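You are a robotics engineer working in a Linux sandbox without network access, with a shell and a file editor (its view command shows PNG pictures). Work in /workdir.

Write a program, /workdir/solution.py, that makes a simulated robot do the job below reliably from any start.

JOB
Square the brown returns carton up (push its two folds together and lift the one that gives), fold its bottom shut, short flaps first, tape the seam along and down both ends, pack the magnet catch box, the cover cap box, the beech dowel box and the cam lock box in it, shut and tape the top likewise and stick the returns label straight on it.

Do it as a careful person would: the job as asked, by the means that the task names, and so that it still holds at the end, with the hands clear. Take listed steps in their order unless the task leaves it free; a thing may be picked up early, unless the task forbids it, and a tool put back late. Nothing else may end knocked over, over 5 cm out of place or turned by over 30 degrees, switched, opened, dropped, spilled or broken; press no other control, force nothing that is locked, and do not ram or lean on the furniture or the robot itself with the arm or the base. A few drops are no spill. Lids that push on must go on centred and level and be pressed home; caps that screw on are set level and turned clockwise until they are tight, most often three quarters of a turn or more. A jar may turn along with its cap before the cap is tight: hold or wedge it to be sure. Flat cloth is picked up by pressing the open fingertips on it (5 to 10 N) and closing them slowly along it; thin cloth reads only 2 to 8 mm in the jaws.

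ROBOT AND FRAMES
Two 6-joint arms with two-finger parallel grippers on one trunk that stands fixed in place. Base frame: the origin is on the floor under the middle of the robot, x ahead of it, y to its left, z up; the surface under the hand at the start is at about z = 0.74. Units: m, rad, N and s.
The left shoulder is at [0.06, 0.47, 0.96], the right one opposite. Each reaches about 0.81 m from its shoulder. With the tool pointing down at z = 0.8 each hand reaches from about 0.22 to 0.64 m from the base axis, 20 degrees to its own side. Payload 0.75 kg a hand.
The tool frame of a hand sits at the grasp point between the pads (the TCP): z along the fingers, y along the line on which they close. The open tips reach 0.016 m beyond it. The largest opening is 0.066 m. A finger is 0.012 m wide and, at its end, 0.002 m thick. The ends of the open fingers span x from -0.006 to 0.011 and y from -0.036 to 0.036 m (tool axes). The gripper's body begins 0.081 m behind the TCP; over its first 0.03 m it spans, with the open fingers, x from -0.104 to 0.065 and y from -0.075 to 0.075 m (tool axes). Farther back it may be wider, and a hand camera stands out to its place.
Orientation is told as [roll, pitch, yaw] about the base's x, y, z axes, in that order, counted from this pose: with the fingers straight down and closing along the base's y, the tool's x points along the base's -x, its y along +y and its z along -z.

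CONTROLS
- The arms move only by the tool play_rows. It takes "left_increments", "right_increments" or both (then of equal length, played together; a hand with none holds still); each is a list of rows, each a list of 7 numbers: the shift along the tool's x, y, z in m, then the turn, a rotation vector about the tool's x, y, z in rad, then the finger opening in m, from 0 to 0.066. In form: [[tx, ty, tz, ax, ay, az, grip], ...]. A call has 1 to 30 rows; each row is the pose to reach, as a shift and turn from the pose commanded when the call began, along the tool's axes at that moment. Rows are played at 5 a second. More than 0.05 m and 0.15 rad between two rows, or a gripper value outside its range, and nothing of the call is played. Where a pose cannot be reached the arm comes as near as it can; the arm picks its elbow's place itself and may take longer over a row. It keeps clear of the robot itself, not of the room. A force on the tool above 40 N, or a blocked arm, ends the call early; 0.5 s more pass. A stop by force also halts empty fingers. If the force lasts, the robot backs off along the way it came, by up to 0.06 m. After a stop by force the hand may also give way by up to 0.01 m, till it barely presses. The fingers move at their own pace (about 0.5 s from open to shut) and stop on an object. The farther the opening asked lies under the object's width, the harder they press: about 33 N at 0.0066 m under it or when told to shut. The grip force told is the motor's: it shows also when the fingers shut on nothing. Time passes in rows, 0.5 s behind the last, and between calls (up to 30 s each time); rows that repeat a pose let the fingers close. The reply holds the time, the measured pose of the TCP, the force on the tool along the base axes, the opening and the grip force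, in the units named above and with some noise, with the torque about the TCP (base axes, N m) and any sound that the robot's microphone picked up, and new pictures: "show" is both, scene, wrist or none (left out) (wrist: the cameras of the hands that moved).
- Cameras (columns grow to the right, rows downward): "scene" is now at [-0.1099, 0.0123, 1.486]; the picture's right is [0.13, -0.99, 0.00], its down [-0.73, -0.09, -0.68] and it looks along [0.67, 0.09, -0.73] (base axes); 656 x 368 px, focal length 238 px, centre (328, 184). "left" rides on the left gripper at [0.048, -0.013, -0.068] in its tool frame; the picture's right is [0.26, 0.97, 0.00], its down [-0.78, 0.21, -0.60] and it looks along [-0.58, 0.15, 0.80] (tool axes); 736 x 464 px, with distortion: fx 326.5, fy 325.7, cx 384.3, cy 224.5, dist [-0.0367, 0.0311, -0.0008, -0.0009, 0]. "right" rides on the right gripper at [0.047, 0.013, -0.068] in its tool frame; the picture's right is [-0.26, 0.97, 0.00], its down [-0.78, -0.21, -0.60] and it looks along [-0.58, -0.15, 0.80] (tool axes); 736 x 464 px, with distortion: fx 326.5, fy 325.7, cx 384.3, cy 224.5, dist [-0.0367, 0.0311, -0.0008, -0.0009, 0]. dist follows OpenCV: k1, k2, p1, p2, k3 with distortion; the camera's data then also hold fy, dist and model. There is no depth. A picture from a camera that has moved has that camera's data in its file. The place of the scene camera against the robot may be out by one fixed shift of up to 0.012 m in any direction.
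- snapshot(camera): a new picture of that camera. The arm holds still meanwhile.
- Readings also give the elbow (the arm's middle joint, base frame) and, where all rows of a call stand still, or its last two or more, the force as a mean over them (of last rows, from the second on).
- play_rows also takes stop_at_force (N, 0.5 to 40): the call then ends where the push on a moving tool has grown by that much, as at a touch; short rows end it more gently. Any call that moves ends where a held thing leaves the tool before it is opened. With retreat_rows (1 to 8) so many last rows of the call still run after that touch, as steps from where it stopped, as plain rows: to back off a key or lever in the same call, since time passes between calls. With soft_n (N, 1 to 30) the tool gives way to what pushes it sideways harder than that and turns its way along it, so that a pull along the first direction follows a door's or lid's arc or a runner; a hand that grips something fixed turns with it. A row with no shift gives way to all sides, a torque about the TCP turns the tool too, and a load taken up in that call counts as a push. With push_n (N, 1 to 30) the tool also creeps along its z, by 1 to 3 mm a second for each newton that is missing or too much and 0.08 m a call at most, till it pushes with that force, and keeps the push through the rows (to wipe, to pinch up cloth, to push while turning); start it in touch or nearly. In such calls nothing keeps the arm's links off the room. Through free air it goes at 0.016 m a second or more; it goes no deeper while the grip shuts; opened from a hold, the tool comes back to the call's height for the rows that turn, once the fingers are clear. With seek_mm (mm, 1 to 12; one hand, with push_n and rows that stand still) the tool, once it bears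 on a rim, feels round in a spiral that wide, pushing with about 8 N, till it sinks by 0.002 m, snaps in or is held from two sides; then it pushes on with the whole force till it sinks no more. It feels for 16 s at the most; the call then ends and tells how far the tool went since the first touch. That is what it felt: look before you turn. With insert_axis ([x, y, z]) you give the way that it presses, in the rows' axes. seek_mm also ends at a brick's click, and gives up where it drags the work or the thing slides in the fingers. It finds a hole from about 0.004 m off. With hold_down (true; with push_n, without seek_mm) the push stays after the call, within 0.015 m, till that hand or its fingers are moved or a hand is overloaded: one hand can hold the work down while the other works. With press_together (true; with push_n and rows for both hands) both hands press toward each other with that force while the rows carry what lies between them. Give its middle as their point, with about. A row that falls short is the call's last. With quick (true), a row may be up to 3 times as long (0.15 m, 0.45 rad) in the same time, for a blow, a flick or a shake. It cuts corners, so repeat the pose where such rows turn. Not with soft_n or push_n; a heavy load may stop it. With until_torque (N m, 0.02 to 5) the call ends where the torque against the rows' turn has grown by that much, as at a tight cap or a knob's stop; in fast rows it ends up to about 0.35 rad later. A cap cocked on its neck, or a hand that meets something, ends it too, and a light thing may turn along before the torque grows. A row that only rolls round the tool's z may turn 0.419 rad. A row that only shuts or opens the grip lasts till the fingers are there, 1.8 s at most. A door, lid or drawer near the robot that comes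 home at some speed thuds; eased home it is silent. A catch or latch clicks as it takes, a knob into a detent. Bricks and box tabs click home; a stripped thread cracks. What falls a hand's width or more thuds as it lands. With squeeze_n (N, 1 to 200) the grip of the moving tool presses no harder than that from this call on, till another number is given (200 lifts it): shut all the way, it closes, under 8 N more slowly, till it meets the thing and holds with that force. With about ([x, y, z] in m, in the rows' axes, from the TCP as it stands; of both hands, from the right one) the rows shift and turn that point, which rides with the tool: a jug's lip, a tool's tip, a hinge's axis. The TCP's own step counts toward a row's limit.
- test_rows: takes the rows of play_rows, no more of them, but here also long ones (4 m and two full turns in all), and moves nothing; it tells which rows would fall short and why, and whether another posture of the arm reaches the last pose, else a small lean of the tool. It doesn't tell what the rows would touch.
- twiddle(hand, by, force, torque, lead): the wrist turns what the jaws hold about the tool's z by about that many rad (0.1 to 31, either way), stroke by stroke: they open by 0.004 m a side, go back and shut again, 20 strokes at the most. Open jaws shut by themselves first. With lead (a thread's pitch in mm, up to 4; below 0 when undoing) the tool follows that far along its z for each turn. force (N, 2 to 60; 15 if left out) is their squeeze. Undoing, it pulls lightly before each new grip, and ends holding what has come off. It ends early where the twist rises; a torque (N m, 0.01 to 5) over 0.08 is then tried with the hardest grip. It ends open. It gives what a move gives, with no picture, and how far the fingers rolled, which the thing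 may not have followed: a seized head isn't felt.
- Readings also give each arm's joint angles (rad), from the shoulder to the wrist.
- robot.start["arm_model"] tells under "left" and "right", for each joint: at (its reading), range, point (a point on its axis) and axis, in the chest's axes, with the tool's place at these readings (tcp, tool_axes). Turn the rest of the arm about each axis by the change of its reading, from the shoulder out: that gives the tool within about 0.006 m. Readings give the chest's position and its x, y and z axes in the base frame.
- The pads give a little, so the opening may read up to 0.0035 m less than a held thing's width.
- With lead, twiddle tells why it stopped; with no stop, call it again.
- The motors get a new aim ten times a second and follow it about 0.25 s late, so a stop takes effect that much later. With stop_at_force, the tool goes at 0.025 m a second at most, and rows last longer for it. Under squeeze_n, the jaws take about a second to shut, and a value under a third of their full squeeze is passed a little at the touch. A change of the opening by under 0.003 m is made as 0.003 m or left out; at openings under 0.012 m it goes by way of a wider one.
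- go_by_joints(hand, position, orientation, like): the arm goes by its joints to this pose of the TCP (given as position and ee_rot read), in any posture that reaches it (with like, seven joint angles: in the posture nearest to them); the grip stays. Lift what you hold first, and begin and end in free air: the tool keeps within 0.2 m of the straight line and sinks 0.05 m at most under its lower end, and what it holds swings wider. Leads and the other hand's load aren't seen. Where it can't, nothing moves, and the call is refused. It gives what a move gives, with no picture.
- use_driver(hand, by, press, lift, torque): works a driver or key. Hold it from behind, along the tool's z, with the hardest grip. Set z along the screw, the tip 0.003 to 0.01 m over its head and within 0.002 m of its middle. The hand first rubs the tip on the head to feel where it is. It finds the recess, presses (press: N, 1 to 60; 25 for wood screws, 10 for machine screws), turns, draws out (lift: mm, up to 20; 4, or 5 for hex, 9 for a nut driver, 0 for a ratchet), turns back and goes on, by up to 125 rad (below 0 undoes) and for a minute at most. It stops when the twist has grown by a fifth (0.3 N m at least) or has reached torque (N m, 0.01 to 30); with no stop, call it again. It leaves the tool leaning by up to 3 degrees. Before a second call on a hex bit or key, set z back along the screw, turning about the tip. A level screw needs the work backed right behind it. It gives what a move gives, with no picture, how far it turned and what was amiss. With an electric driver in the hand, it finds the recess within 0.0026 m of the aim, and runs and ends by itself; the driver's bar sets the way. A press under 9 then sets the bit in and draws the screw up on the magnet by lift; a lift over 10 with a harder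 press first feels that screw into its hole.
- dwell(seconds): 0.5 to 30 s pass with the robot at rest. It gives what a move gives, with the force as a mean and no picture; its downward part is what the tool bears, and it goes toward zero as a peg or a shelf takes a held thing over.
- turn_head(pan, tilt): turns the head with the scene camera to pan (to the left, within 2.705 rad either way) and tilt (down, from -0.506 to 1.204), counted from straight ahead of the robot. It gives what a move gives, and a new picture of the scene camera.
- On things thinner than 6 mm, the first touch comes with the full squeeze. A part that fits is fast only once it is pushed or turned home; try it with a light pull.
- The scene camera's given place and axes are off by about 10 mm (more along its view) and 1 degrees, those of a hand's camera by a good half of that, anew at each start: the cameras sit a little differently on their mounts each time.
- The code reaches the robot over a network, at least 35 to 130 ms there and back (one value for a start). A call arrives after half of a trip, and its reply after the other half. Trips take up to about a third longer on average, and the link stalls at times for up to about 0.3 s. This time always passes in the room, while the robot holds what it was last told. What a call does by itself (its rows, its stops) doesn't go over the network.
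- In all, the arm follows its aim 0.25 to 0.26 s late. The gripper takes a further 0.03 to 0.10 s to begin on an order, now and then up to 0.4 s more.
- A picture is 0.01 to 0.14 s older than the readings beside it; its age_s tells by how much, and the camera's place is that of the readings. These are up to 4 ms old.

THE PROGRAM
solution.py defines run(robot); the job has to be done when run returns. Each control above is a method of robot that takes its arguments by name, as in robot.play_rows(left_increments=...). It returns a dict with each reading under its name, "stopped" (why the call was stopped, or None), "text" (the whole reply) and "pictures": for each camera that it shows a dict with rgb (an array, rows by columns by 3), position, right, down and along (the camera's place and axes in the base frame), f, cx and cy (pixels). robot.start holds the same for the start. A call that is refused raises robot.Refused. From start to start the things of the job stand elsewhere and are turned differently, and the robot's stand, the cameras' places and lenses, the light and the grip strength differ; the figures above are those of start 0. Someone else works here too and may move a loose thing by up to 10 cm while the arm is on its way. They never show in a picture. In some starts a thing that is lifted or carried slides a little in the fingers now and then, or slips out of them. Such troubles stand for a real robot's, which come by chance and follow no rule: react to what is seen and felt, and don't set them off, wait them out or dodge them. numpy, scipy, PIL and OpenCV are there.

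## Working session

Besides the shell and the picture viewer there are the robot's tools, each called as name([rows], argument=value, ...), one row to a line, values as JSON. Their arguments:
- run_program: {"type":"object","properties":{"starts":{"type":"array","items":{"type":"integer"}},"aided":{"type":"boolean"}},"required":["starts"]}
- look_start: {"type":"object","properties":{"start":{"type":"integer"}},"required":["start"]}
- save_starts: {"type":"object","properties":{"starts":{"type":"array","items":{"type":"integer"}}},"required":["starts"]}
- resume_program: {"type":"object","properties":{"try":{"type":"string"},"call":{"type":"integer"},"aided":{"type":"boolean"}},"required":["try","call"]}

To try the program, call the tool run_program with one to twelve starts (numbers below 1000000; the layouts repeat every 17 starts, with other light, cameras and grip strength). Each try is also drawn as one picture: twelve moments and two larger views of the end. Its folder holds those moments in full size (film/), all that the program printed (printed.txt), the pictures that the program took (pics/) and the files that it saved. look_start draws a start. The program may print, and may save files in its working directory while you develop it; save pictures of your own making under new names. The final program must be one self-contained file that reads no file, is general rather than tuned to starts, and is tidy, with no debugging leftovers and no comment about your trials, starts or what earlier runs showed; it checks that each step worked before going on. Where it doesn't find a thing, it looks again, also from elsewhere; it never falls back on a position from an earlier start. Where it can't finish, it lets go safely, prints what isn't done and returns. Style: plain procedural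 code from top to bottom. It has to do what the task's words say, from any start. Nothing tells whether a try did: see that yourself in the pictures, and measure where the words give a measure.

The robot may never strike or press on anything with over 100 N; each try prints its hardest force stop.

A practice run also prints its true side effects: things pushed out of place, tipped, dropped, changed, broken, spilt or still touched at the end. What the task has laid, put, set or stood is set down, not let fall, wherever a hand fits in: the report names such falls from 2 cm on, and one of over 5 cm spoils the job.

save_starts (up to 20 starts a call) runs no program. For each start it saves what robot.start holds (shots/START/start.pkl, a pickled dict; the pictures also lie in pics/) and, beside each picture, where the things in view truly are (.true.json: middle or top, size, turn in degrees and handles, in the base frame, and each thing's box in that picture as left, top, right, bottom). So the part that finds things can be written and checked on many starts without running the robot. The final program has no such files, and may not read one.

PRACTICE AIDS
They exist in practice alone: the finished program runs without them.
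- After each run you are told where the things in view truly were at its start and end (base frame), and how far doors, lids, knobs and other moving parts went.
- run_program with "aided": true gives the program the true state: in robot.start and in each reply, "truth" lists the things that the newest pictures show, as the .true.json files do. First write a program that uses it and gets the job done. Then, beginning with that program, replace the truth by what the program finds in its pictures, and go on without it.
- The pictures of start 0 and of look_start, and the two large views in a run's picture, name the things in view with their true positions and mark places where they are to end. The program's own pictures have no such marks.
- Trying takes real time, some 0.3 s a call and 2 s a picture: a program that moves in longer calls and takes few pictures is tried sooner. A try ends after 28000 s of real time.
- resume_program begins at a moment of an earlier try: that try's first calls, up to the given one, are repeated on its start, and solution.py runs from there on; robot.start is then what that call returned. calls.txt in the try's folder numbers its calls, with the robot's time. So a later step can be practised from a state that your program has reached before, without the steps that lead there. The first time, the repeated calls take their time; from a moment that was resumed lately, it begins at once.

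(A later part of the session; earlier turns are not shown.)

```bash
cd /workdir && cat src/d_find.py src/e_fold.py
```

```text
# ---------------------------------------------------------------- fitting outlines

def drops(image, pixels, normals, reach, least):
    """For each pixel the way along its normal to the best drop of the image within reach, near ones preferred."""
    step = max(0.5, reach / 24)
    ways = np.arange(-reach - 3 * step, reach + 3.5 * step, step)
    profile = sample(image, pixels[:, None] + normals[:, None] * ways[:, None])
    drop = np.nan_to_num(profile[:, :-4] - profile[:, 4:])
    before, here, after, ways = drop[:, :-2], drop[:, 1:-1], drop[:, 2:], ways[3:-3]
    worth = np.where((here >= before) & (here > after) & (here > least), here / (1 + (1.5 * ways / reach) ** 2), 0)
    best = np.arange(len(pixels)), worth.argmax(axis=1)
    peak = 0.5 * (after - before)[best] / np.maximum((2 * here - before - after)[best], 1e-6)
    return np.where(worth[best] > 0, ways[best[1]] + step * peak, np.nan)


def fit_outline(view, image, outline_at, sizes, reaches, least, sides_at=None):
    """Fits the unknowns of an outline to where the image drops. Gives them and the share of the outline that fits.

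    sides_at may tell for each point on which side the outside lies, or with 0 that it does not show.
    """
    x, share = np.zeros(len(sizes)), 0.0
    for reach in reaches:
        points, ahead = outline_at(x)
        sides = sides_at(x) if sides_at else np.ones(len(points))
        pixels = project(view, points)
        normals = normals_at(pixels, project(view, ahead)) * sides[:, None]
        shown = np.flatnonzero((sides != 0) & np.isfinite(sample(image, pixels)))
        ways = drops(image, pixels[shown], normals[shown], reach, least)
        good, ways = shown[np.isfinite(ways)], ways[np.isfinite(ways)]
        if len(good) < 12:
            return x, 0.0

        def misfit(unknowns):
            return np.sum((project(view, outline_at(unknowns)[0][good]) - pixels[good]) * normals[good], axis=1) - ways

        x = solve(misfit, sizes, reach / 5, guess=x)[0]
        share = np.sum(np.abs(misfit(x)) < 0.4 * reach) / len(shown)
    return x, share


def first_hit(origin, rays, blocks):
    """How far along each ray the first of the blocks lies, in lengths of the ray."""
    nearest = np.full(len(rays), np.inf)
    for frame, half in blocks:
        start, along = put(frame, origin), rays @ frame[:3, :3].T + 1e-12
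        ends = (np.stack([-half, half])[:, None] - start) / along
        enter, leave = ends.min(axis=0).max(axis=1), ends.max(axis=0).min(axis=1)
        nearest = np.where((enter < leave) & (leave > 0), np.minimum(nearest, enter), nearest)
    return nearest


def block_edges(blocks, spacing):
    """Points along the edges of the blocks, and a point a little farther on for each."""
    found = [np.array(outline([(corner, corner + 2 * half * axis) for axis in np.eye(3) if half @ axis > spacing
                               for corner in corners(-half, half) if corner @ axis < 0], spacing)) for _, half in blocks]
    return lambda moved: np.concatenate([put(inverse(frame), each) for (frame, _), each in zip(moved, found)], axis=1)


def silhouette_sides(view, points, ahead, blocks, hiding):
    """For points on the edges of blocks, on which side the camera sees past all of them, or 0."""
    eye = view.camera[:3, 3]
    aside = np.cross(ahead - points, points - eye)
    aside *= 0.0004 / np.linalg.norm(aside, axis=1, keepdims=True)
    left, right = (np.isinf(first_hit(eye, points + way * aside - eye, blocks)) for way in (1, -1))
    return (1.0 * right - left) * (first_hit(eye, points - eye, hiding) > 1)


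def robot_blocks():
    """What of the robot may hide things from the scene camera."""
    return [PLATFORM] + [each for arm in ARMS for each in arm_blocks(arm) + [
        block(arm.pose, (-0.02, -arm.width / 2 - 0.02, -0.08), (0.02, arm.width / 2 + 0.02, TIP))]]


def rectangle(low, high, z=0.0):
    ring = [(low[0], low[1], z), (high[0], low[1], z), (high[0], high[1], z), (low[0], high[1], z)]
    return list(zip(ring, ring[1:] + ring[:1]))


def cylinder(middle, radius, half):
    return np.array([middle + put(spin(Z, turn), (radius, 0, z)) for turn in range(0, 360, 15) for z in (-half, half)])


def rounded_box(low, high, radius):
    ball = [radius * unit(way) for way in corners((-1, -1, -1), (1, 1, 1), 4)]
    return np.concatenate([corner + ball for corner in corners(np.add(low, radius), np.subtract(high, radius))])


def silhouette(view, frame, body):
    """The outline, as the camera sees it, of a convex body whose corners are given in a frame."""
    ring = body[cv2.convexHull(project(view, put(frame, body)).astype(np.float32), clockwise=True, returnPoints=False)[:, 0]]
    return [pair for pair in zip(ring, np.roll(ring, -1, axis=0)) if np.linalg.norm(pair[1] - pair[0]) > 0.001]


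def fit_rigid(view, image, frame, segments, sizes, reach, least):
    """Fits the pose of a frame that carries an outline, looking so far for it. Gives the pose and the share that fits."""
    points, ahead = outline(segments, 0.003)
    first = reach * view.lens[0, 0] / np.linalg.norm(put(frame, points.mean(axis=0)) - view.camera[:3, 3])
    x, share = fit_outline(view, image, lambda x: put(frame @ nudge(x), np.array([points, ahead])), np.array(sizes),
                           np.geomspace(max(first, 3), 3, 5), least)
    return frame @ nudge(x), share


def spot(view, parts, centre, half, height, step, yaws, count=1):
    """The scores and poses of the best matches of a level pattern. Each part is an image and a test for its area."""
    tops = [from_above(view, image.astype(np.float32), centre, (half, half), height, step) for image, _ in parts]
    grid, places = np.stack(np.meshgrid(*[np.arange(-60, 61) * step] * 2, indexing="ij"), -1), tops[0][1]
    scores = []
    for yaw in yaws:
        areas = [inside(*np.moveaxis(grid @ spin(Z, yaw)[:2, :2], -1, 0)).astype(np.float32) for _, inside in parts]
        scores.append(np.prod([np.maximum(cv2.filter2D(np.nan_to_num(top), -1, area / area.sum(), borderType=cv2.BORDER_CONSTANT), 0)
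                               for (top, _), area in zip(tops, areas)], axis=0))
    scores, found = np.array(scores), []
    for _ in range(count):
        turn, *place = np.unravel_index(scores.argmax(), scores.shape)
        found.append((scores.max() ** (1 / len(parts)), pose(places[tuple(place)]) @ spin(Z, yaws[turn])))
        scores[:, np.linalg.norm(places - places[tuple(place)], axis=-1) < 0.042] = 0
    return found


def within(half, outer=None):
    """The test for a rectangle about the origin, or for the band between it and a margin outside it."""
    def test(u, v):
        beyond = np.maximum(np.abs(u) - half[0], np.abs(v) - half[1])
        return beyond < 0 if outer is None else (beyond > 0) & (beyond < outer)
    return test


def look_at(arm, target, distance_off, attempt=0):
    """Looks down at a target between the open fingers, from another side at each attempt. Gives the view, or None."""
    bearing = math.degrees(math.atan2(*(target - arm.shoulder)[1::-1]))
    views = [[aiming(arm, target - distance_off * (spin(Z, bearing + side) @ spin(Y, 90 - slant))[:3, 0], target, bearing + 180 + turn)]
             for slant in (8, 20, 35) for side in (0, 50, -50)[attempt % 3:] for turn in (side, side + 180)]
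    score, plan, posture = best_plan(arm, views, obstacles())
    if score <= 0:
        return None
    arm.grip = OPEN
    swing(arm, plan[0], posture)
    return look(arm)


def find(arm, what, spot_in, sight_in, middle, last=None):
    """Finds a thing exactly with a hand camera: where the scene camera suggests, where it last was, or anywhere."""
    for attempt in range(3):
        places = [put(rough, middle) for rough in spot_in(look(), (0.42, 0.0), 0.75) + [last] if rough is not None]
        for place in places + [vec(0.45, aside * arm.side, TABLE) for aside in (0.25, 0.55)] * (attempt > 0):
            view = look_at(arm, place, 0.3 + 0.04 * attempt, attempt)
            for rough in spot_in(view, place[:2], 0.25) if view else []:
                thing = sight_in(view, rough)
                if thing is not None:
                    return thing
        park(*ARMS)
    raise Trouble(f"the {what} is not to be seen")


def close_in(arm, thing, hold, sight, stops):
    """Takes the hand to its hold on a thing by way of stops, at each of which it finds the thing anew.

    The hold and the stops are given in the thing's frame. Gives the thing's pose.
    """
    for stop in stops:
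        move(arm, thing @ stop, speed=0.08)
        thing = sight(look(arm), thing)
        if thing is None:
            raise Lost("a thing is no longer where it was seen")
    move(arm, thing @ stops[-1], thing @ hold, speed=0.05)
    settle(arm)
    return thing


def empty_hand(arm):
    arm.point, arm.load, arm.held = np.zeros(3), (0.0, np.zeros(3)), np.zeros((0, 3))


def either(found, otherwise):
    return otherwise if found is None else found

# ---------------------------------------------------------------- the carton

# A stand is a frame on the table under the carton's middle, with x along its length, toward the left hand.
LENGTH, WIDTH, CARD, FLAP = 0.21, 0.15, 0.004, 0.076
LONG_WALL, SHORT_WALL = 0.101, 0.094
END, TOP = LENGTH / 2 + CARD, CARD / 2
UPRIGHT, LYING, UPSIDE_DOWN = 0, 90, 180
SEAM_HEADING = 135


def middle_height(roll):
    """The height of the carton's middle as it rests on the table, rolled about its length from upright."""
    up, across = math.cos(math.radians(roll)), abs(math.sin(math.radians(roll)))
    return across * (WIDTH / 2 + CARD) + abs(up) * (LONG_WALL / 2 + (CARD / 2 if up > 0 else FLAP))


def carton_at(stand, roll, lift=0.0):
    return stand @ shift(z=middle_height(roll) + lift) @ spin(X, roll)


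def carton_blocks(frame, skew, flaps):
    """The walls and flaps about the carton's middle.

    flaps has a row of angles for the top and one for the bottom: the two long flaps, then the two short ones.
    """
    blocks = []
    for wall, side in enumerate((-1, 1, -1, 1)):
        if wall < 2:
            face, span, height = spin(Z, -skew) @ shift(y=side * WIDTH / 2) @ spin(Z, skew + 90 * side), LENGTH, LONG_WALL
        else:
            face, span, height = shift(side * LENGTH / 2) @ spin(Z, 90 - 90 * side - skew), WIDTH, SHORT_WALL
        blocks.append(block(frame @ face, (0, -span / 2, -height / 2), (CARD, span / 2, height / 2)))
        for end, angle in zip((0, 180), flaps[:, wall]):
            hinge = frame @ face @ spin(X, end) @ shift(CARD / 2, 0, height / 2) @ spin(Y, -angle)
            blocks.append(block(hinge, (-CARD / 2, 0.002 - span / 2, 0), (CARD / 2, span / 2 - 0.002, FLAP)))
    return blocks


def carton_points(roll, skew=0.0, flaps=None):
    """Points on the edges of the walls and flaps, in the frame of the stand."""
    blocks = carton_blocks(carton_at(np.eye(4), roll), skew, JOB.flaps if flaps is None else flaps)
    return block_edges(blocks, 0.03)(blocks)[0]


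def note_carton(stand, roll):
    JOB.stand, JOB.roll, points = stand, roll % 360, carton_points(roll)
    JOB.blocks["carton"] = [block(stand, points.min(axis=0), points.max(axis=0))]


def upper_flaps():
    """The angles of the flaps that are uppermost; writing to them changes what is known of the carton."""
    return JOB.flaps[int(JOB.roll == UPSIDE_DOWN)]


def spot_carton(view):
    """The stand, to a centimetre, near the known one at which the carton's outline best parts card from the rest."""
    vote, best = np.clip(4 * (hue(view) - 0.6), -1, 1), (-math.inf, None)
    moves = corners((-0.14, -0.14, 0), (0.14, 0.14, 0), 29)[::29]
    for turn in range(-48, 49, 8):
        stand = JOB.stand @ spin(Z, turn)
        blocks = carton_blocks(carton_at(stand, JOB.roll), JOB.skew, JOB.flaps)
        points, ahead = block_edges(blocks, 0.012)(blocks)
        sides = silhouette_sides(view, points, ahead, blocks, [])
        normals = (normals_at(project(view, points), project(view, ahead)) * sides[:, None])[sides != 0]
        pixels = project(view, points[sides != 0] + moves[:, None])
        score = np.nan_to_num(sample(vote, pixels - 3 * normals) - sample(vote, pixels + 3 * normals)).mean(axis=1)
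        score -= 0.5 * np.linalg.norm(moves, axis=1) + 0.002 * abs(turn)
        best = max(best, (score.max(), pose(moves[score.argmax()]) @ stand), key=lambda each: each[0])
    return best[1]


def sight_carton(view, stand, loose):
    """Fits the carton's stand, skew and flaps. Gives them and the share of the outline that fits."""
    def unpack(x):
        return stand @ shift(x[0], x[1]) @ spin(Z, x[2]), JOB.skew + x[3], JOB.flaps + x[4:].reshape(2, 4)

    def blocks_at(x):
        moved, skew, flaps = unpack(x)
        return carton_blocks(carton_at(moved, JOB.roll), skew, flaps)

    play = np.full((2, 4), 0.5)
    play[int(JOB.roll == UPSIDE_DOWN)] = loose
    edges, hiding = block_edges(blocks_at(np.zeros(12)), 0.006), robot_blocks()
    x, share = fit_outline(view, warmth(view), lambda x: edges(blocks_at(x)), np.r_[0.02, 0.02, 10, 2, play.ravel()],
                           (8, 6, 4, 2.5, 2), 10, lambda x: silhouette_sides(view, *edges(blocks_at(x)), blocks_at(x), hiding))
    return *unpack(x), share


def see_carton(loose=1.0):
    """Finds the carton anew, and its upper flaps within about so many degrees. Gives how far it had moved."""
    for _ in range(3):
        view = look()
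        stand, skew, flaps, share = sight_carton(view, spot_carton(view), loose)
        compare_carton(stand, skew, flaps, share)  #D
        if share > 0.5:
            moved = np.abs(put(stand, (END * X, -END * X)) - put(JOB.stand, (END * X, -END * X))).max()
            JOB.skew, JOB.flaps = skew, flaps
            note_carton(stand, JOB.roll)
            return moved
        take(JOB.robot.dwell(seconds=1.0))
    raise Trouble("the carton is not to be seen as it should stand")


def front_corner(point, heading, lean):
    """The leaning fingers' pose with the leading corners of their tips at a point."""
    return fingers(point, heading, lean) @ shift(x=0.006)


def break_open(flat, squeeze):
    """Pushes the flat carton's two folds together and lifts the right one, which gives."""
    def left(gap, height):
        return flat @ front_corner((0, LENGTH / 2 + gap, 0.005 + height), -90, 25)

    def right(gap, height):
        return flat @ front_corner((-0.015, -LENGTH / 2 - WIDTH - gap, 0.006 + height), 90, 30)

    inward = flat[:3, 1]
    LEFT.grip, RIGHT.grip = OPEN, 0.015
    swing(LEFT, left(0.015, 0.08))
    swing(RIGHT, right(0.015, 0.08))
    glide((LEFT, [left(0.008, 0.03), left(0.006, 0)]), (RIGHT, [right(0.010, 0.03), right(0.006, 0)]), speed=0.06)
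    glide((LEFT, [left(0, 0)], -3 * Z), (RIGHT, [right(0, 0)], -3 * Z), speed=0.02)
    glide((LEFT, [left(0, 0)] * 4, -4 * Z - 10 * inward), (RIGHT, [right(0, 0)] * 4, -3 * Z + 10 * inward))
    glide((LEFT, [left(0, 0)] * 3), (RIGHT, [right(0, 0.011)] * 3, 10 * inward), speed=0.03)
    glide((LEFT, [left(0, 0)] * 3, -5 * Z - squeeze * inward), (RIGHT, [right(0, 0.011)] * 3, squeeze * inward))
    glide((LEFT, [left(0, 0)]), (RIGHT, [right(-0.005, 0.045)]), speed=0.02)


def fold_grips(flat, angle, tilt, left_lean, right_lean):
    """Both hands' poses at the folds, with the carton opened to an angle and tilted up on its lower right edge."""
    edge = vec(0, -LENGTH / 2, CARD + 0.003)
    left = edge + LENGTH * spin(X, tilt)[:3, 1] + 0.002 * Z
    right = edge - WIDTH * spin(X, tilt - angle)[:3, 1] - 0.015 * X
    return flat @ front_corner(left, -90, left_lean), flat @ front_corner(right, 90, right_lean)


# The opening angle, the tilt, the two hands' leans, the part of the way to the work place, and the squeeze.
SQUARING = [(18, 0, 25, 30, 0, 19), (35, 0.5, 25, 30, 0.05, 11), (60, 1, 30, 30, 0.55, 6), (85, 1, 42, 30, 1, 4),
            (105, 15, 50, 35, 1, 3), (137, 42, 60, 40, 1, 3.5), (105, 12, 50, 35, 1, 1.5), (90, 0, 44, 30, 1, 0)]


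def square_up():
    """Opens the carton and presses it well past square, so that it springs back square."""
    flat = JOB.flat
    break_open(flat, 19)
    goal = on_table(*JOB.place, 10)
    for before, after in zip(SQUARING, SQUARING[1:]):
        grips = [fold_grips(blend(flat, goal, key[4]), *key[:4]) for key in np.linspace(before, after, 5)[1:]]
        along = after[5] * unit(put(grips[-1][0], TIP * Z) - put(grips[-1][1], TIP * Z))
        glide((LEFT, [grip[0] for grip in grips], -along), (RIGHT, [grip[1] for grip in grips], along), speed=0.06)
        if after[0] > 130:
            peek("over")  #D
            take(JOB.robot.dwell(seconds=5))
        if after[0] > 89: peek("phi%d" % after[0])  #D
    away = [shift(*(0.02 * arm.side * goal[:3, 1] + 0.01 * Z)) @ arm.goal for arm in ARMS]
    glide(*((arm, [T]) for arm, T in zip(ARMS, away)), speed=0.05)
    glide((LEFT, [shift(y=0.03, z=0.15) @ away[0]]), (RIGHT, [raised(away[1], 0.06)]), speed=0.2)
    JOB.skew, JOB.flaps = -1.5, np.zeros((2, 4))
    note_carton(goal @ spin(Z, 90), LYING)


def clasp(arm, spot, bearing, twirl):
    """The open fingertips flat on the short wall at the arm's end, the hand tilted a little toward a bearing."""
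    return (pose(arm.side * END * X + spot) @ spin(X, bearing) @ spin(Z, 90 + 90 * arm.side) @ shift(-0.0007)
            @ fingers((0, 0, 0), 0, 83, twirl))


def cage(arm, diagonal, roll, lean, twirl):
    """The open fingers astride an upright corner at the arm's end."""
    upright = spin(X, -roll) @ spin(Z, 90 - 90 * arm.side)
    corner = upright @ shift(END, diagonal * (WIDTH / 2 + CARD), 0.025) @ spin(Z, 45 * diagonal)
    return corner @ fingers((0.006 * math.cos(math.radians(lean)) - OPEN / 2, 0, 0), 180, lean, twirl)


def both(plans, part, squeeze=0.0, along=X, speed=0.08):
    """Takes both hands through a part of their plans, pressing toward each other."""
    glide(*((arm, plan[part], -squeeze * arm.side * along) for arm, plan in zip(ARMS, plans)), speed=speed)


def plan_carrying(way, grips, outward, leeway_out):
    """Plans for both hands to come in along the outward line, take the carton through a list of poses, and leave."""
    found = []
    for arm in ARMS:
        out, options = pose(arm.side * leeway_out * outward), []
        for grip in grips(arm):
            options.append([way[0] @ out @ grip, *(carton @ grip for carton in way), way[-1] @ out @ grip,
                            raised(way[-1] @ out @ grip, 0.01)])
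        found.append(best_plan(arm, options, obstacles("carton")))
    return min(each[0] for each in found), [each[1] for each in found], [each[2] for each in found]


def plan_turn(start, first_roll, goal, last_roll):
    """A quarter turn about the carton's length, held between the hands by its short walls."""
    way = [carton_at(blend(start, goal, part), first_roll + (last_roll - first_roll) * part, 0.015)
           for part in np.linspace(0, 1, 9)]
    way = [carton_at(start, first_roll), *way, carton_at(goal, last_roll, 0.003)]
    up = sum(spin(X, -roll)[:3, 2] for roll in (first_roll, last_roll))
    spot = up * (0, 0.033, 0.036 if up[2] > 0 else 0.005)
    return plan_carrying(way, lambda arm: [clasp(arm, spot, offset - (first_roll + last_roll) / 2, twirl)
                                           for offset in (45, -45, 30, -30) for twirl in (0, 180)], X, 0.022)


def plan_slide(start, goal, roll):
    """A slide on the table, with the hands astride opposite corners."""
    way = [carton_at(blend(start, goal, part), roll) for part in np.linspace(0, 1, 7)]
    return max((plan_carrying(way, lambda arm: [cage(arm, diagonal, roll, lean, 0) for lean in (55, 47, 40, 62)],
                              spin(X, -roll)[:3, :3] @ unit((1, diagonal, 0)), 0.025) for diagonal in (-1, 1)),
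               key=lambda each: each[0])


def take_places(planned, grip, what):
    """Brings both hands down to the beginnings of their plans."""
    score, plans, starts = planned
    log("   places", what, round(score, 2))  #D
    if score <= 0:
        raise Trouble(f"the arms find no way to {what}")
    for arm, plan, posture in zip(ARMS, plans, starts):
        arm.grip = grip
        swing(arm, plan[0], posture)
    return plans


def carry(planned, squeeze, what):
    plans = take_places(planned, OPEN, what)
    first, last = (unit(plans[0][k][:3, 3] - plans[0][k + step][:3, 3]) for k, step in ((0, 1), (-2, -1)))
    both(plans, slice(1, 2), speed=0.04)
    both([[plan[1]] * 3 for plan in plans], slice(None), squeeze, first)
    peek("clasp")  #D
    both(plans, slice(2, -3), squeeze, last)
    both(plans, slice(-3, -2), squeeze, last, 0.03)
    peek("moved")  #D
    both([[plan[-3]] * 3 for plan in plans], slice(None))
    both(plans, slice(-2, None), speed=0.06)


def turn_carton(stand, roll):
    carry(plan_turn(JOB.stand, JOB.roll, stand, roll), 8, "turn the carton")
    note_carton(stand, roll)


def slide_carton(stand):
    carry(plan_slide(JOB.stand, stand, JOB.roll), 4, "slide the carton")
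    note_carton(stand, JOB.roll)
```

```bash
cd /workdir && cat src/f_flaps.py src/g_tape.py
```

```text
# ---------------------------------------------------------------- the flaps

LONG, SHORT = slice(0, 2), slice(2, 4)


def rim(stand=None, roll=None):
    """The frame amid the hinges of the long flaps that are uppermost."""
    stand, roll = (JOB.stand, JOB.roll) if stand is None else (stand, roll)
    return stand @ shift(z=middle_height(roll) + LONG_WALL / 2)


def long_hinge(top, side):
    """The frame of a long flap's hinge, with x outward and z up."""
    return top @ spin(Z, 90 * side) @ shift(x=(WIDTH + CARD) / 2)


def short_hinge(top, side):
    return top @ spin(Z, 90 - 90 * side) @ shift((LENGTH + CARD) / 2, 0, (SHORT_WALL - LONG_WALL) / 2)


def on_flap(hinge, angle, radius, skew, lean, roll, gap=0.0):
    """The fingertips on the outer face of a flap that is folded in by an angle."""
    return hinge @ fingers(put(spin(Y, -angle), (CARD + gap, 0, radius)), 180 + skew, lean, roll)


def plan_pair(options_for):
    """The best plans for both hands, the right one clear of the left."""
    found, blocks = [], obstacles("carton")
    for arm in ARMS:
        found.append(best_plan(arm, options_for(arm), blocks))
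        blocks = blocks + [each for T in (found[0][1] or [])[4:-4:3] for each in hand_blocks(T)]
    return min(each[0] for each in found), [each[1] for each in found], [each[2] for each in found]


def there_and_back(first, way, lift):
    """A plan that leads to a way and along it, comes back by four poses, and rises from there."""
    return [first, *way, *way[-2:-6:-1], raised(way[-5], lift)]


def plan_spreading(top):
    def option(arm, lean, skew):
        way = [on_flap(long_hinge(top, -arm.side), angle, 0.05, skew, lean, 0, -0.012) for angle in range(18, -79, -12)]
        return there_and_back(raised(way[0], 0.05), way, 0.05)
    return plan_pair(lambda arm: [option(arm, *each) for each in ((30, 90), (30, 110), (40, 90), (30, 70))])


def plan_short_folds(top):
    def option(arm, roll):
        hinge = short_hinge(top, arm.side)
        way = [on_flap(hinge, angle, 0.045, 0, np.interp(angle, (90, 135, 180), (20, 10, -5)), roll)
               for angle in np.linspace(0, 165, 9)]
        return there_and_back(on_flap(hinge, 0, 0.05, 0, 20, roll, 0.022), way, 0.085)
    return plan_pair(lambda arm: [option(arm, roll) for roll in (90, -90)])


def plan_long_folds(top, first):
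    """Plans to fold in the long flaps, which stand at the first angle."""
    def option(arm, *stance):
        hinge = long_hinge(top, -arm.side)
        way = [on_flap(hinge, angle, np.interp(angle, (-30, 0), (0.055, 0.04)), *stance)
               for angle in (*np.linspace(first, 30, 4), 45, 60, 75, 88, 97)]
        return there_and_back(on_flap(hinge, first, 0.06, *stance, 0.032), way, 0.04)
    return plan_pair(lambda arm: [option(arm, skew, lean, roll) for lean in (40, 50) for skew in (30, 0, -30, 45, -45)
                                  for roll in (180, 90, -90)])


def bend_flaps(planned, force, what, which, angle):
    """Takes both hands through their plans, letting the creases set halfway, and looks for the flaps near an angle.

    The hands go step by step, since the carton slides away from one that gets ahead.
    """
    plans = take_places(planned, 0.0, what)
    both(plans, slice(1, 2), speed=0.04)
    for k in range(2, len(plans[0]) - 5):
        glide(*((arm, [plan[k]], force * unit((plan[k] - plan[k - 1])[:3, 3])) for arm, plan in zip(ARMS, plans)), speed=0.04)
    peek("bent")  #D
    take(JOB.robot.dwell(seconds=5))
    both(plans, slice(-5, None), speed=0.06)
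    upper_flaps()[which] = angle
    note_carton(JOB.stand, JOB.roll)
    park(LEFT, RIGHT)
    see_carton(12)


def spread_long_flaps():
    """Bends the long flaps outward, so that the hand fits in between them."""
    bend_flaps(plan_spreading(rim()), 0, "spread the flaps", LONG, -33)


def fold_short_flaps():
    """Folds the short flaps well past level, so that they spring back to level."""
    bend_flaps(plan_short_folds(rim()), 0, "fold the short flaps", SHORT, 90)


def fold_long_flaps():
    bend_flaps(plan_long_folds(rim(), upper_flaps()[LONG].min()), 6, "fold the long flaps", LONG, 52)


# ---------------------------------------------------------------- taping

# The gun's frame lies amid its roller, with x along the handle toward the nose and y toward the blade and the roll.
ROLLER = 0.012
GUN_LOW, GUN_HIGH = vec(-0.295, -0.012, -0.029), vec(0.012, 0.118, 0.029)
GUN_MASS, GUN_MIDDLE, GUN_HANDLE = 0.24, vec(-0.1, 0.05, 0), vec(-0.182, 0.0354, 0)
GUN_ROLL = vec(-0.1074, 0.0624, 0)
GUN_BODIES = cylinder(GUN_ROLL, 0.054, 0.027), rounded_box((-0.298, 0.024, -0.019), (-0.165, 0.0468, 0.019), 0.008)
GUN_GRIP = fingers(GUN_HANDLE - 0.008 * Z, 0, -3, 180)
ON_END, ON_TOP, DOWN_END = END + ROLLER, TOP + ROLLER, -0.048

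# The roller's place along and above the seam, and how far the nose is swung forward from straight down.
GUN_WAY = [(-0.145, 0.04, 10), (-0.14, DOWN_END, 15), (-ON_END, DOWN_END, 15), (-ON_END, 0, 10), (-0.11, 0.02, 20),
           (-0.045, ON_TOP, 15), (0, ON_TOP, -10), (0.07, ON_TOP, -10), (0.095, ON_TOP, -42), (0.13, ON_TOP, -57),
           (ON_END, DOWN_END, -57), (ON_END, DOWN_END, -30), (0.16, -0.03, -30), (0.16, 0.04, -30)]


def spot_gun(view, centre, half):
    """Likely poses of the gun, to a centimetre, by its red hub and handle and its orange roll."""
    red, green, blue = np.moveaxis(np.log(cv2.GaussianBlur(view.rgb, (0, 0), 0.7) + 12), -1, 0)
    scarlet, orange = (red - green > 0.4) & (green - blue < 0.25), (red - blue > 0.6) & (green - blue > 0.25)
    parts = [(scarlet, lambda u, v: np.hypot(u, v) < 0.028), (orange, lambda u, v: abs(np.hypot(u, v) - 0.046) < 0.006),
             (scarlet, lambda u, v: within((0.055, 0.009))(u + 0.125, v + 0.027))]
    found = spot(view, parts, centre, half, TABLE + 0.052, 0.004, range(-180, 180, 4), 2)
    log("    gun spot", [round(float(f[0]), 2) for f in found])  #D
    return [raised(roll, -0.023) @ pose(-GUN_ROLL) for score, roll in found if score > 0.68]


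def sight_gun(view, gun, sizes=(0.01, 0.01, 0.002, 0.003, 0.003, 0.08), reach=0.01, least=0.55):
    """Fits the outlines of the gun's roll and handle. Gives the gun's pose, or None."""
    image, handle = warmth(view), gun @ pose(GUN_HANDLE)
    for search in (reach, reach / 3):
        segments = [each for body in GUN_BODIES for each in silhouette(view, handle, body - GUN_HANDLE)]
        handle, share = fit_rigid(view, image, handle, segments, sizes, search, 15)
    log("    gun", fmt(twist_of(inverse(gun @ pose(GUN_HANDLE)) @ handle), 1000), "%.2f" % share)  #D
    return handle @ pose(-GUN_HANDLE) if share > least else None


def gun_at(x, z, nose, top=None, hold=None):
    """The tool's pose with the roller at a place over the seam, and the gun's nose swung forward from straight down."""
    top, hold = (rim(), JOB.hold) if top is None else (top, hold)
    return top @ pose((x, 0, z), np.column_stack([-Z, -X, Y])) @ spin(Z, -nose) @ hold


def plan_taping(top, hold=GUN_GRIP):
    return merit(RIGHT, [gun_at(*each, top, hold) for each in GUN_WAY], obstacles("carton", "gun"))


def plan_end_hold(top):
    """The left hand's open fingers on both long flaps, at the end where the tape stops."""
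    return best_plan(LEFT, [[top @ fingers((0.085, 0, z), 180, lean, 180) for z in (0.075, 0.004)] for lean in (6, 12, 0)],
                     obstacles("carton"))


def plan_side_hold(top):
    """The left hand's fingers on the far long flap, out of the gun's way."""
    return best_plan(LEFT, [[top @ fingers((0.05, -0.057, z), heading, 27, 180) for z in (0.045, 0.005)]
                            for heading in (110, 100, 120)], obstacles("carton"))


def hold_down(planned, force):
    score, plan, posture = planned
    if score <= 0:
        raise Trouble("the left arm finds no way to hold the carton down")
    LEFT.grip = OPEN
    swing(LEFT, plan[0], posture)
    move(LEFT, plan[1], speed=0.04)
    move(LEFT, *[plan[1]] * 3, push=-force * Z)


def let_up():
    move(LEFT, *[LEFT.goal] * 2, push=0 * Z)
    move(LEFT, raised(LEFT.goal, 0.04), speed=0.05)


def plan_gun_grip(gun):
    """The way down to the handle. The wrist cannot roll quite half round, which a slight cant makes up for."""
    grips = [gun @ pose(GUN_HANDLE) @ spin(X, cant) @ spin(Z, twist) @ pose(-GUN_HANDLE) @ GUN_GRIP
             for twist in (0, 2, -2, 4, -4, 8, -8) for cant in (0, 2, -2, 3.5, -3.5)]
    for grip in grips:
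        room, posture = best_posture(RIGHT, [raised(grip, z) for z in (0.06, 0.03, 0)])
        if room > 0.04:
            return grip, posture
    raise Trouble("the right arm finds no way to the tape gun's handle")


def carry_gun(hold):
    """Notes the tool's pose in the frame of the gun that it holds."""
    JOB.hold, gun = hold, inverse(hold)
    RIGHT.point, RIGHT.load = gun[:3, 3], (GUN_MASS, put(gun, GUN_MIDDLE))
    RIGHT.held = put(gun, corners(GUN_LOW, GUN_HIGH, 3))


def find_gun():
    JOB.gun = find(RIGHT, "tape gun", spot_gun, sight_gun, GUN_MIDDLE - 0.04 * X, JOB.gun)
    JOB.blocks["gun"] = [block(JOB.gun, GUN_LOW, GUN_HIGH)]


def see_gun_in_hand():
    """Finds how the gun has settled between the fingers."""
    view = look(RIGHT)
    tool = view.camera @ inverse(eye_in_tool(RIGHT))
    if not 0.017 < RIGHT.width < 0.028:
        raise Lost("the tape gun is not between the fingers")
    gun = sight_gun(view, tool @ inverse(JOB.hold), (0.006, 0.0015, 0.006, 0.015, 0.12, 0.015), 0.008, 0.35)
    carry_gun(JOB.hold if gun is None else inverse(gun) @ tool)


def lift_gun():
    grip, posture = plan_gun_grip(JOB.gun)
    RIGHT.grip, hold = 0.05, inverse(JOB.gun) @ grip
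    swing(RIGHT, raised(grip, 0.06), posture)
    JOB.gun = close_in(RIGHT, JOB.gun, hold, lambda view, gun: sight_gun(view, gun, least=0.45), [raised(hold, 0.06)])
    set_grip(RIGHT, 0.0, squeeze_n=200)
    del JOB.blocks["gun"]
    carry_gun(GUN_GRIP)
    move(RIGHT, raised(RIGHT.goal, 0.02), speed=0.03)
    move(RIGHT, raised(RIGHT.goal, 0.04), speed=0.08)
    see_gun_in_hand()


def take_gun():
    for _ in range(5):
        try:
            return lift_gun()
        except Lost as why:
            log("   LOST", why)  #D
            empty_hand(RIGHT)
            find_gun()
    raise Trouble("the tape gun cannot be held")


def put_gun_back():
    """Lays the gun down where it was taken from."""
    grip, posture = plan_gun_grip(JOB.gun)
    grip = grip @ inverse(GUN_GRIP) @ JOB.hold
    swing(RIGHT, raised(grip, 0.06), posture_near(RIGHT, raised(grip, 0.06), posture))
    move(RIGHT, raised(grip, 0.03), grip, speed=0.04)
    empty_hand(RIGHT)
    move(RIGHT, grip)
    set_grip(RIGHT, 0.05)
    move(RIGHT, raised(grip, 0.07))
    JOB.blocks["gun"] = [block(JOB.gun, GUN_LOW, GUN_HIGH)]
    park(RIGHT)


def heard(sound):
    """Whether the sound has been heard since the last time of asking."""
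    was, JOB.heard = sound in JOB.heard, JOB.heard.replace(sound, "")
    return was


def roll_to(x, z, nose, press, ahead, slack):
    """Rolls on to a place, pressing on the carton, and pulling the harder the more the roller trails.

    Gives how far off that place the roller ends.
    """
    tape, top = JOB.tape, rim()
    goal = vec(x, 0, z) + tape.offset
    for _ in range(5):
        push = top[:3, :3] @ (press + tape.pull * ahead + tape.aside * Y)
        move(RIGHT, gun_at(goal[0], goal[2], nose), push=push, speed=0.04)
        off = put(inverse(top) @ RIGHT.pose, RIGHT.point) - goal
        log("  R", fmt(goal - tape.offset, 1000, 0), "off", fmt(off, 1000), "pull %.1f aside %.1f" % (tape.pull, tape.aside), "w%.1f" % (RIGHT.width * 1000), "e5 %.0f" % (1000 * (postures_as_read(RIGHT, RIGHT.sent) - RIGHT.q)[5]), JOB.heard[-10:])  #D
        tape.pull = np.clip(tape.pull - 300 * (off @ ahead), -2, 8)
        tape.aside = np.clip(tape.aside - 250 * off[1], -5, 5)
        if off @ ahead > -slack:
            return off
    raise Trouble("the tape gun is stuck")


def anchor_tape():
    """Presses the tape's end on the first end wall, and rolls up until the tape is heard to come off the roll."""
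    tape = JOB.tape
    for force in (4.5, 5.5, 6.5):
        tape.pull = 0.0
        roll_to(-ON_END - 0.005, DOWN_END, 15, 0 * X, -Z, 0.004)
        tape.pull = 0.0
        tape.offset[0] += roll_to(-ON_END, DOWN_END, 15, force * X, Z, 1.0)[0] - 0.002
        heard("rip")
        tape.pull = 1.0
        for z in (-0.034, -0.018):
            roll_to(-ON_END, z, 14, force * X, Z, 0.008)
        if heard("rip"):
            return
        roll_to(-ON_END - 0.005, -0.018, 15, 0 * X, Z, 1.0)
    raise Trouble("the tape does not stick to the carton")


def tape_onto_top():
    tape = JOB.tape
    roll_to(-ON_END, -0.002, 10, 4 * X, Z, 0.003)
    roll_to(0.002 - ON_END, 0.010, 15, 3.5 * X, Z, 0.003)
    roll_to(0.008 - ON_END, ON_TOP + 0.006, 20, 2.5 * X, Z, 0.002)
    tape.pull, tape.offset = 2.0, tape.offset / 2
    roll_to(-0.095, ON_TOP + 0.008, 20, 0 * Z, X, 0.005)
    tape.offset[2] = roll_to(-0.092, ON_TOP + 0.003, 20, -7 * Z, X, 0.006)[2] + 0.003
    for x in (-0.07, -0.045):
        roll_to(x, ON_TOP, 15, -7 * Z, X, 0.006)


def tape_along_and_down():
    """The roller goes round the second edge without pressing, which would tip the carton."""
    tape = JOB.tape
    tape.pull = 0.5
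    for x, nose, force in ((-0.02, -10, 6), (0.01, -10, 6), (0.04, -10, 6), (0.07, -10, 6), (0.09, -20, 5),
                           (0.095, -42, 4), (0.103, -48, 3)):
        roll_to(x, ON_TOP, nose, -force * Z, X, 0.008)
    roll_to(0.115, ON_TOP + 0.002, -55, 0 * Z, X, 0.004)
    roll_to(ON_END + 0.009, ON_TOP, -57, 0 * Z, X, 0.004)
    tape.pull, tape.offset = 0.3, np.zeros(3)
    roll_to(ON_END + 0.009, 0.0, -57, 0 * Z, -Z, 0.004)
    roll_to(ON_END + 0.007, -0.012, -57, 0 * Z, -Z, 0.004)
    for z in (-0.014, -0.03, DOWN_END):
        roll_to(ON_END, z, -57, -2.5 * X, -Z, 0.006)


def cut_tape():
    """Swings the blade into the tape."""
    heard("snap")
    for nose in (-50, -44, -38, -32, -26, -20):
        roll_to(ON_END, DOWN_END, nose, -2 * X, -Z, 0.02)
        if heard("snap"):
            move(RIGHT, gun_at(ON_END + 0.02, DOWN_END, nose), push=0 * Z, speed=0.03)
            return move(RIGHT, *(gun_at(*each) for each in GUN_WAY[-2:]), speed=0.08)
    raise Trouble("the tape is not cut")


def tape_seam():
    """Holds the long flaps shut, and runs the tape up one end, along the seam and down the other end."""
    take_gun()
    hold_down(plan_end_hold(rim()), 10)
    upper_flaps()[:] = 90
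    see_carton()
    score, posture = plan_taping(rim(), JOB.hold)
    log("   taping", round(score, 2))  #D
    if score <= 0:
        raise Trouble("the right arm finds no way along the seam")
    swing(RIGHT, gun_at(*GUN_WAY[0]), posture)
    see_gun_in_hand()
    move(RIGHT, gun_at(*GUN_WAY[0]), gun_at(*GUN_WAY[1]), speed=0.06)
    JOB.tape = SimpleNamespace(offset=np.zeros(3), pull=0.0, aside=0.0)
    anchor_tape()
    tape_onto_top()
    peek("top")  #D
    let_up()
    move(LEFT, shift(0.04, 0.1, 0.05) @ LEFT.goal)
    hold_down(plan_side_hold(rim()), 14)
    tape_along_and_down()
    peek("b")  #D
    cut_tape()
    let_up()
    park(LEFT)
    put_gun_back()
    see_carton(15)
```

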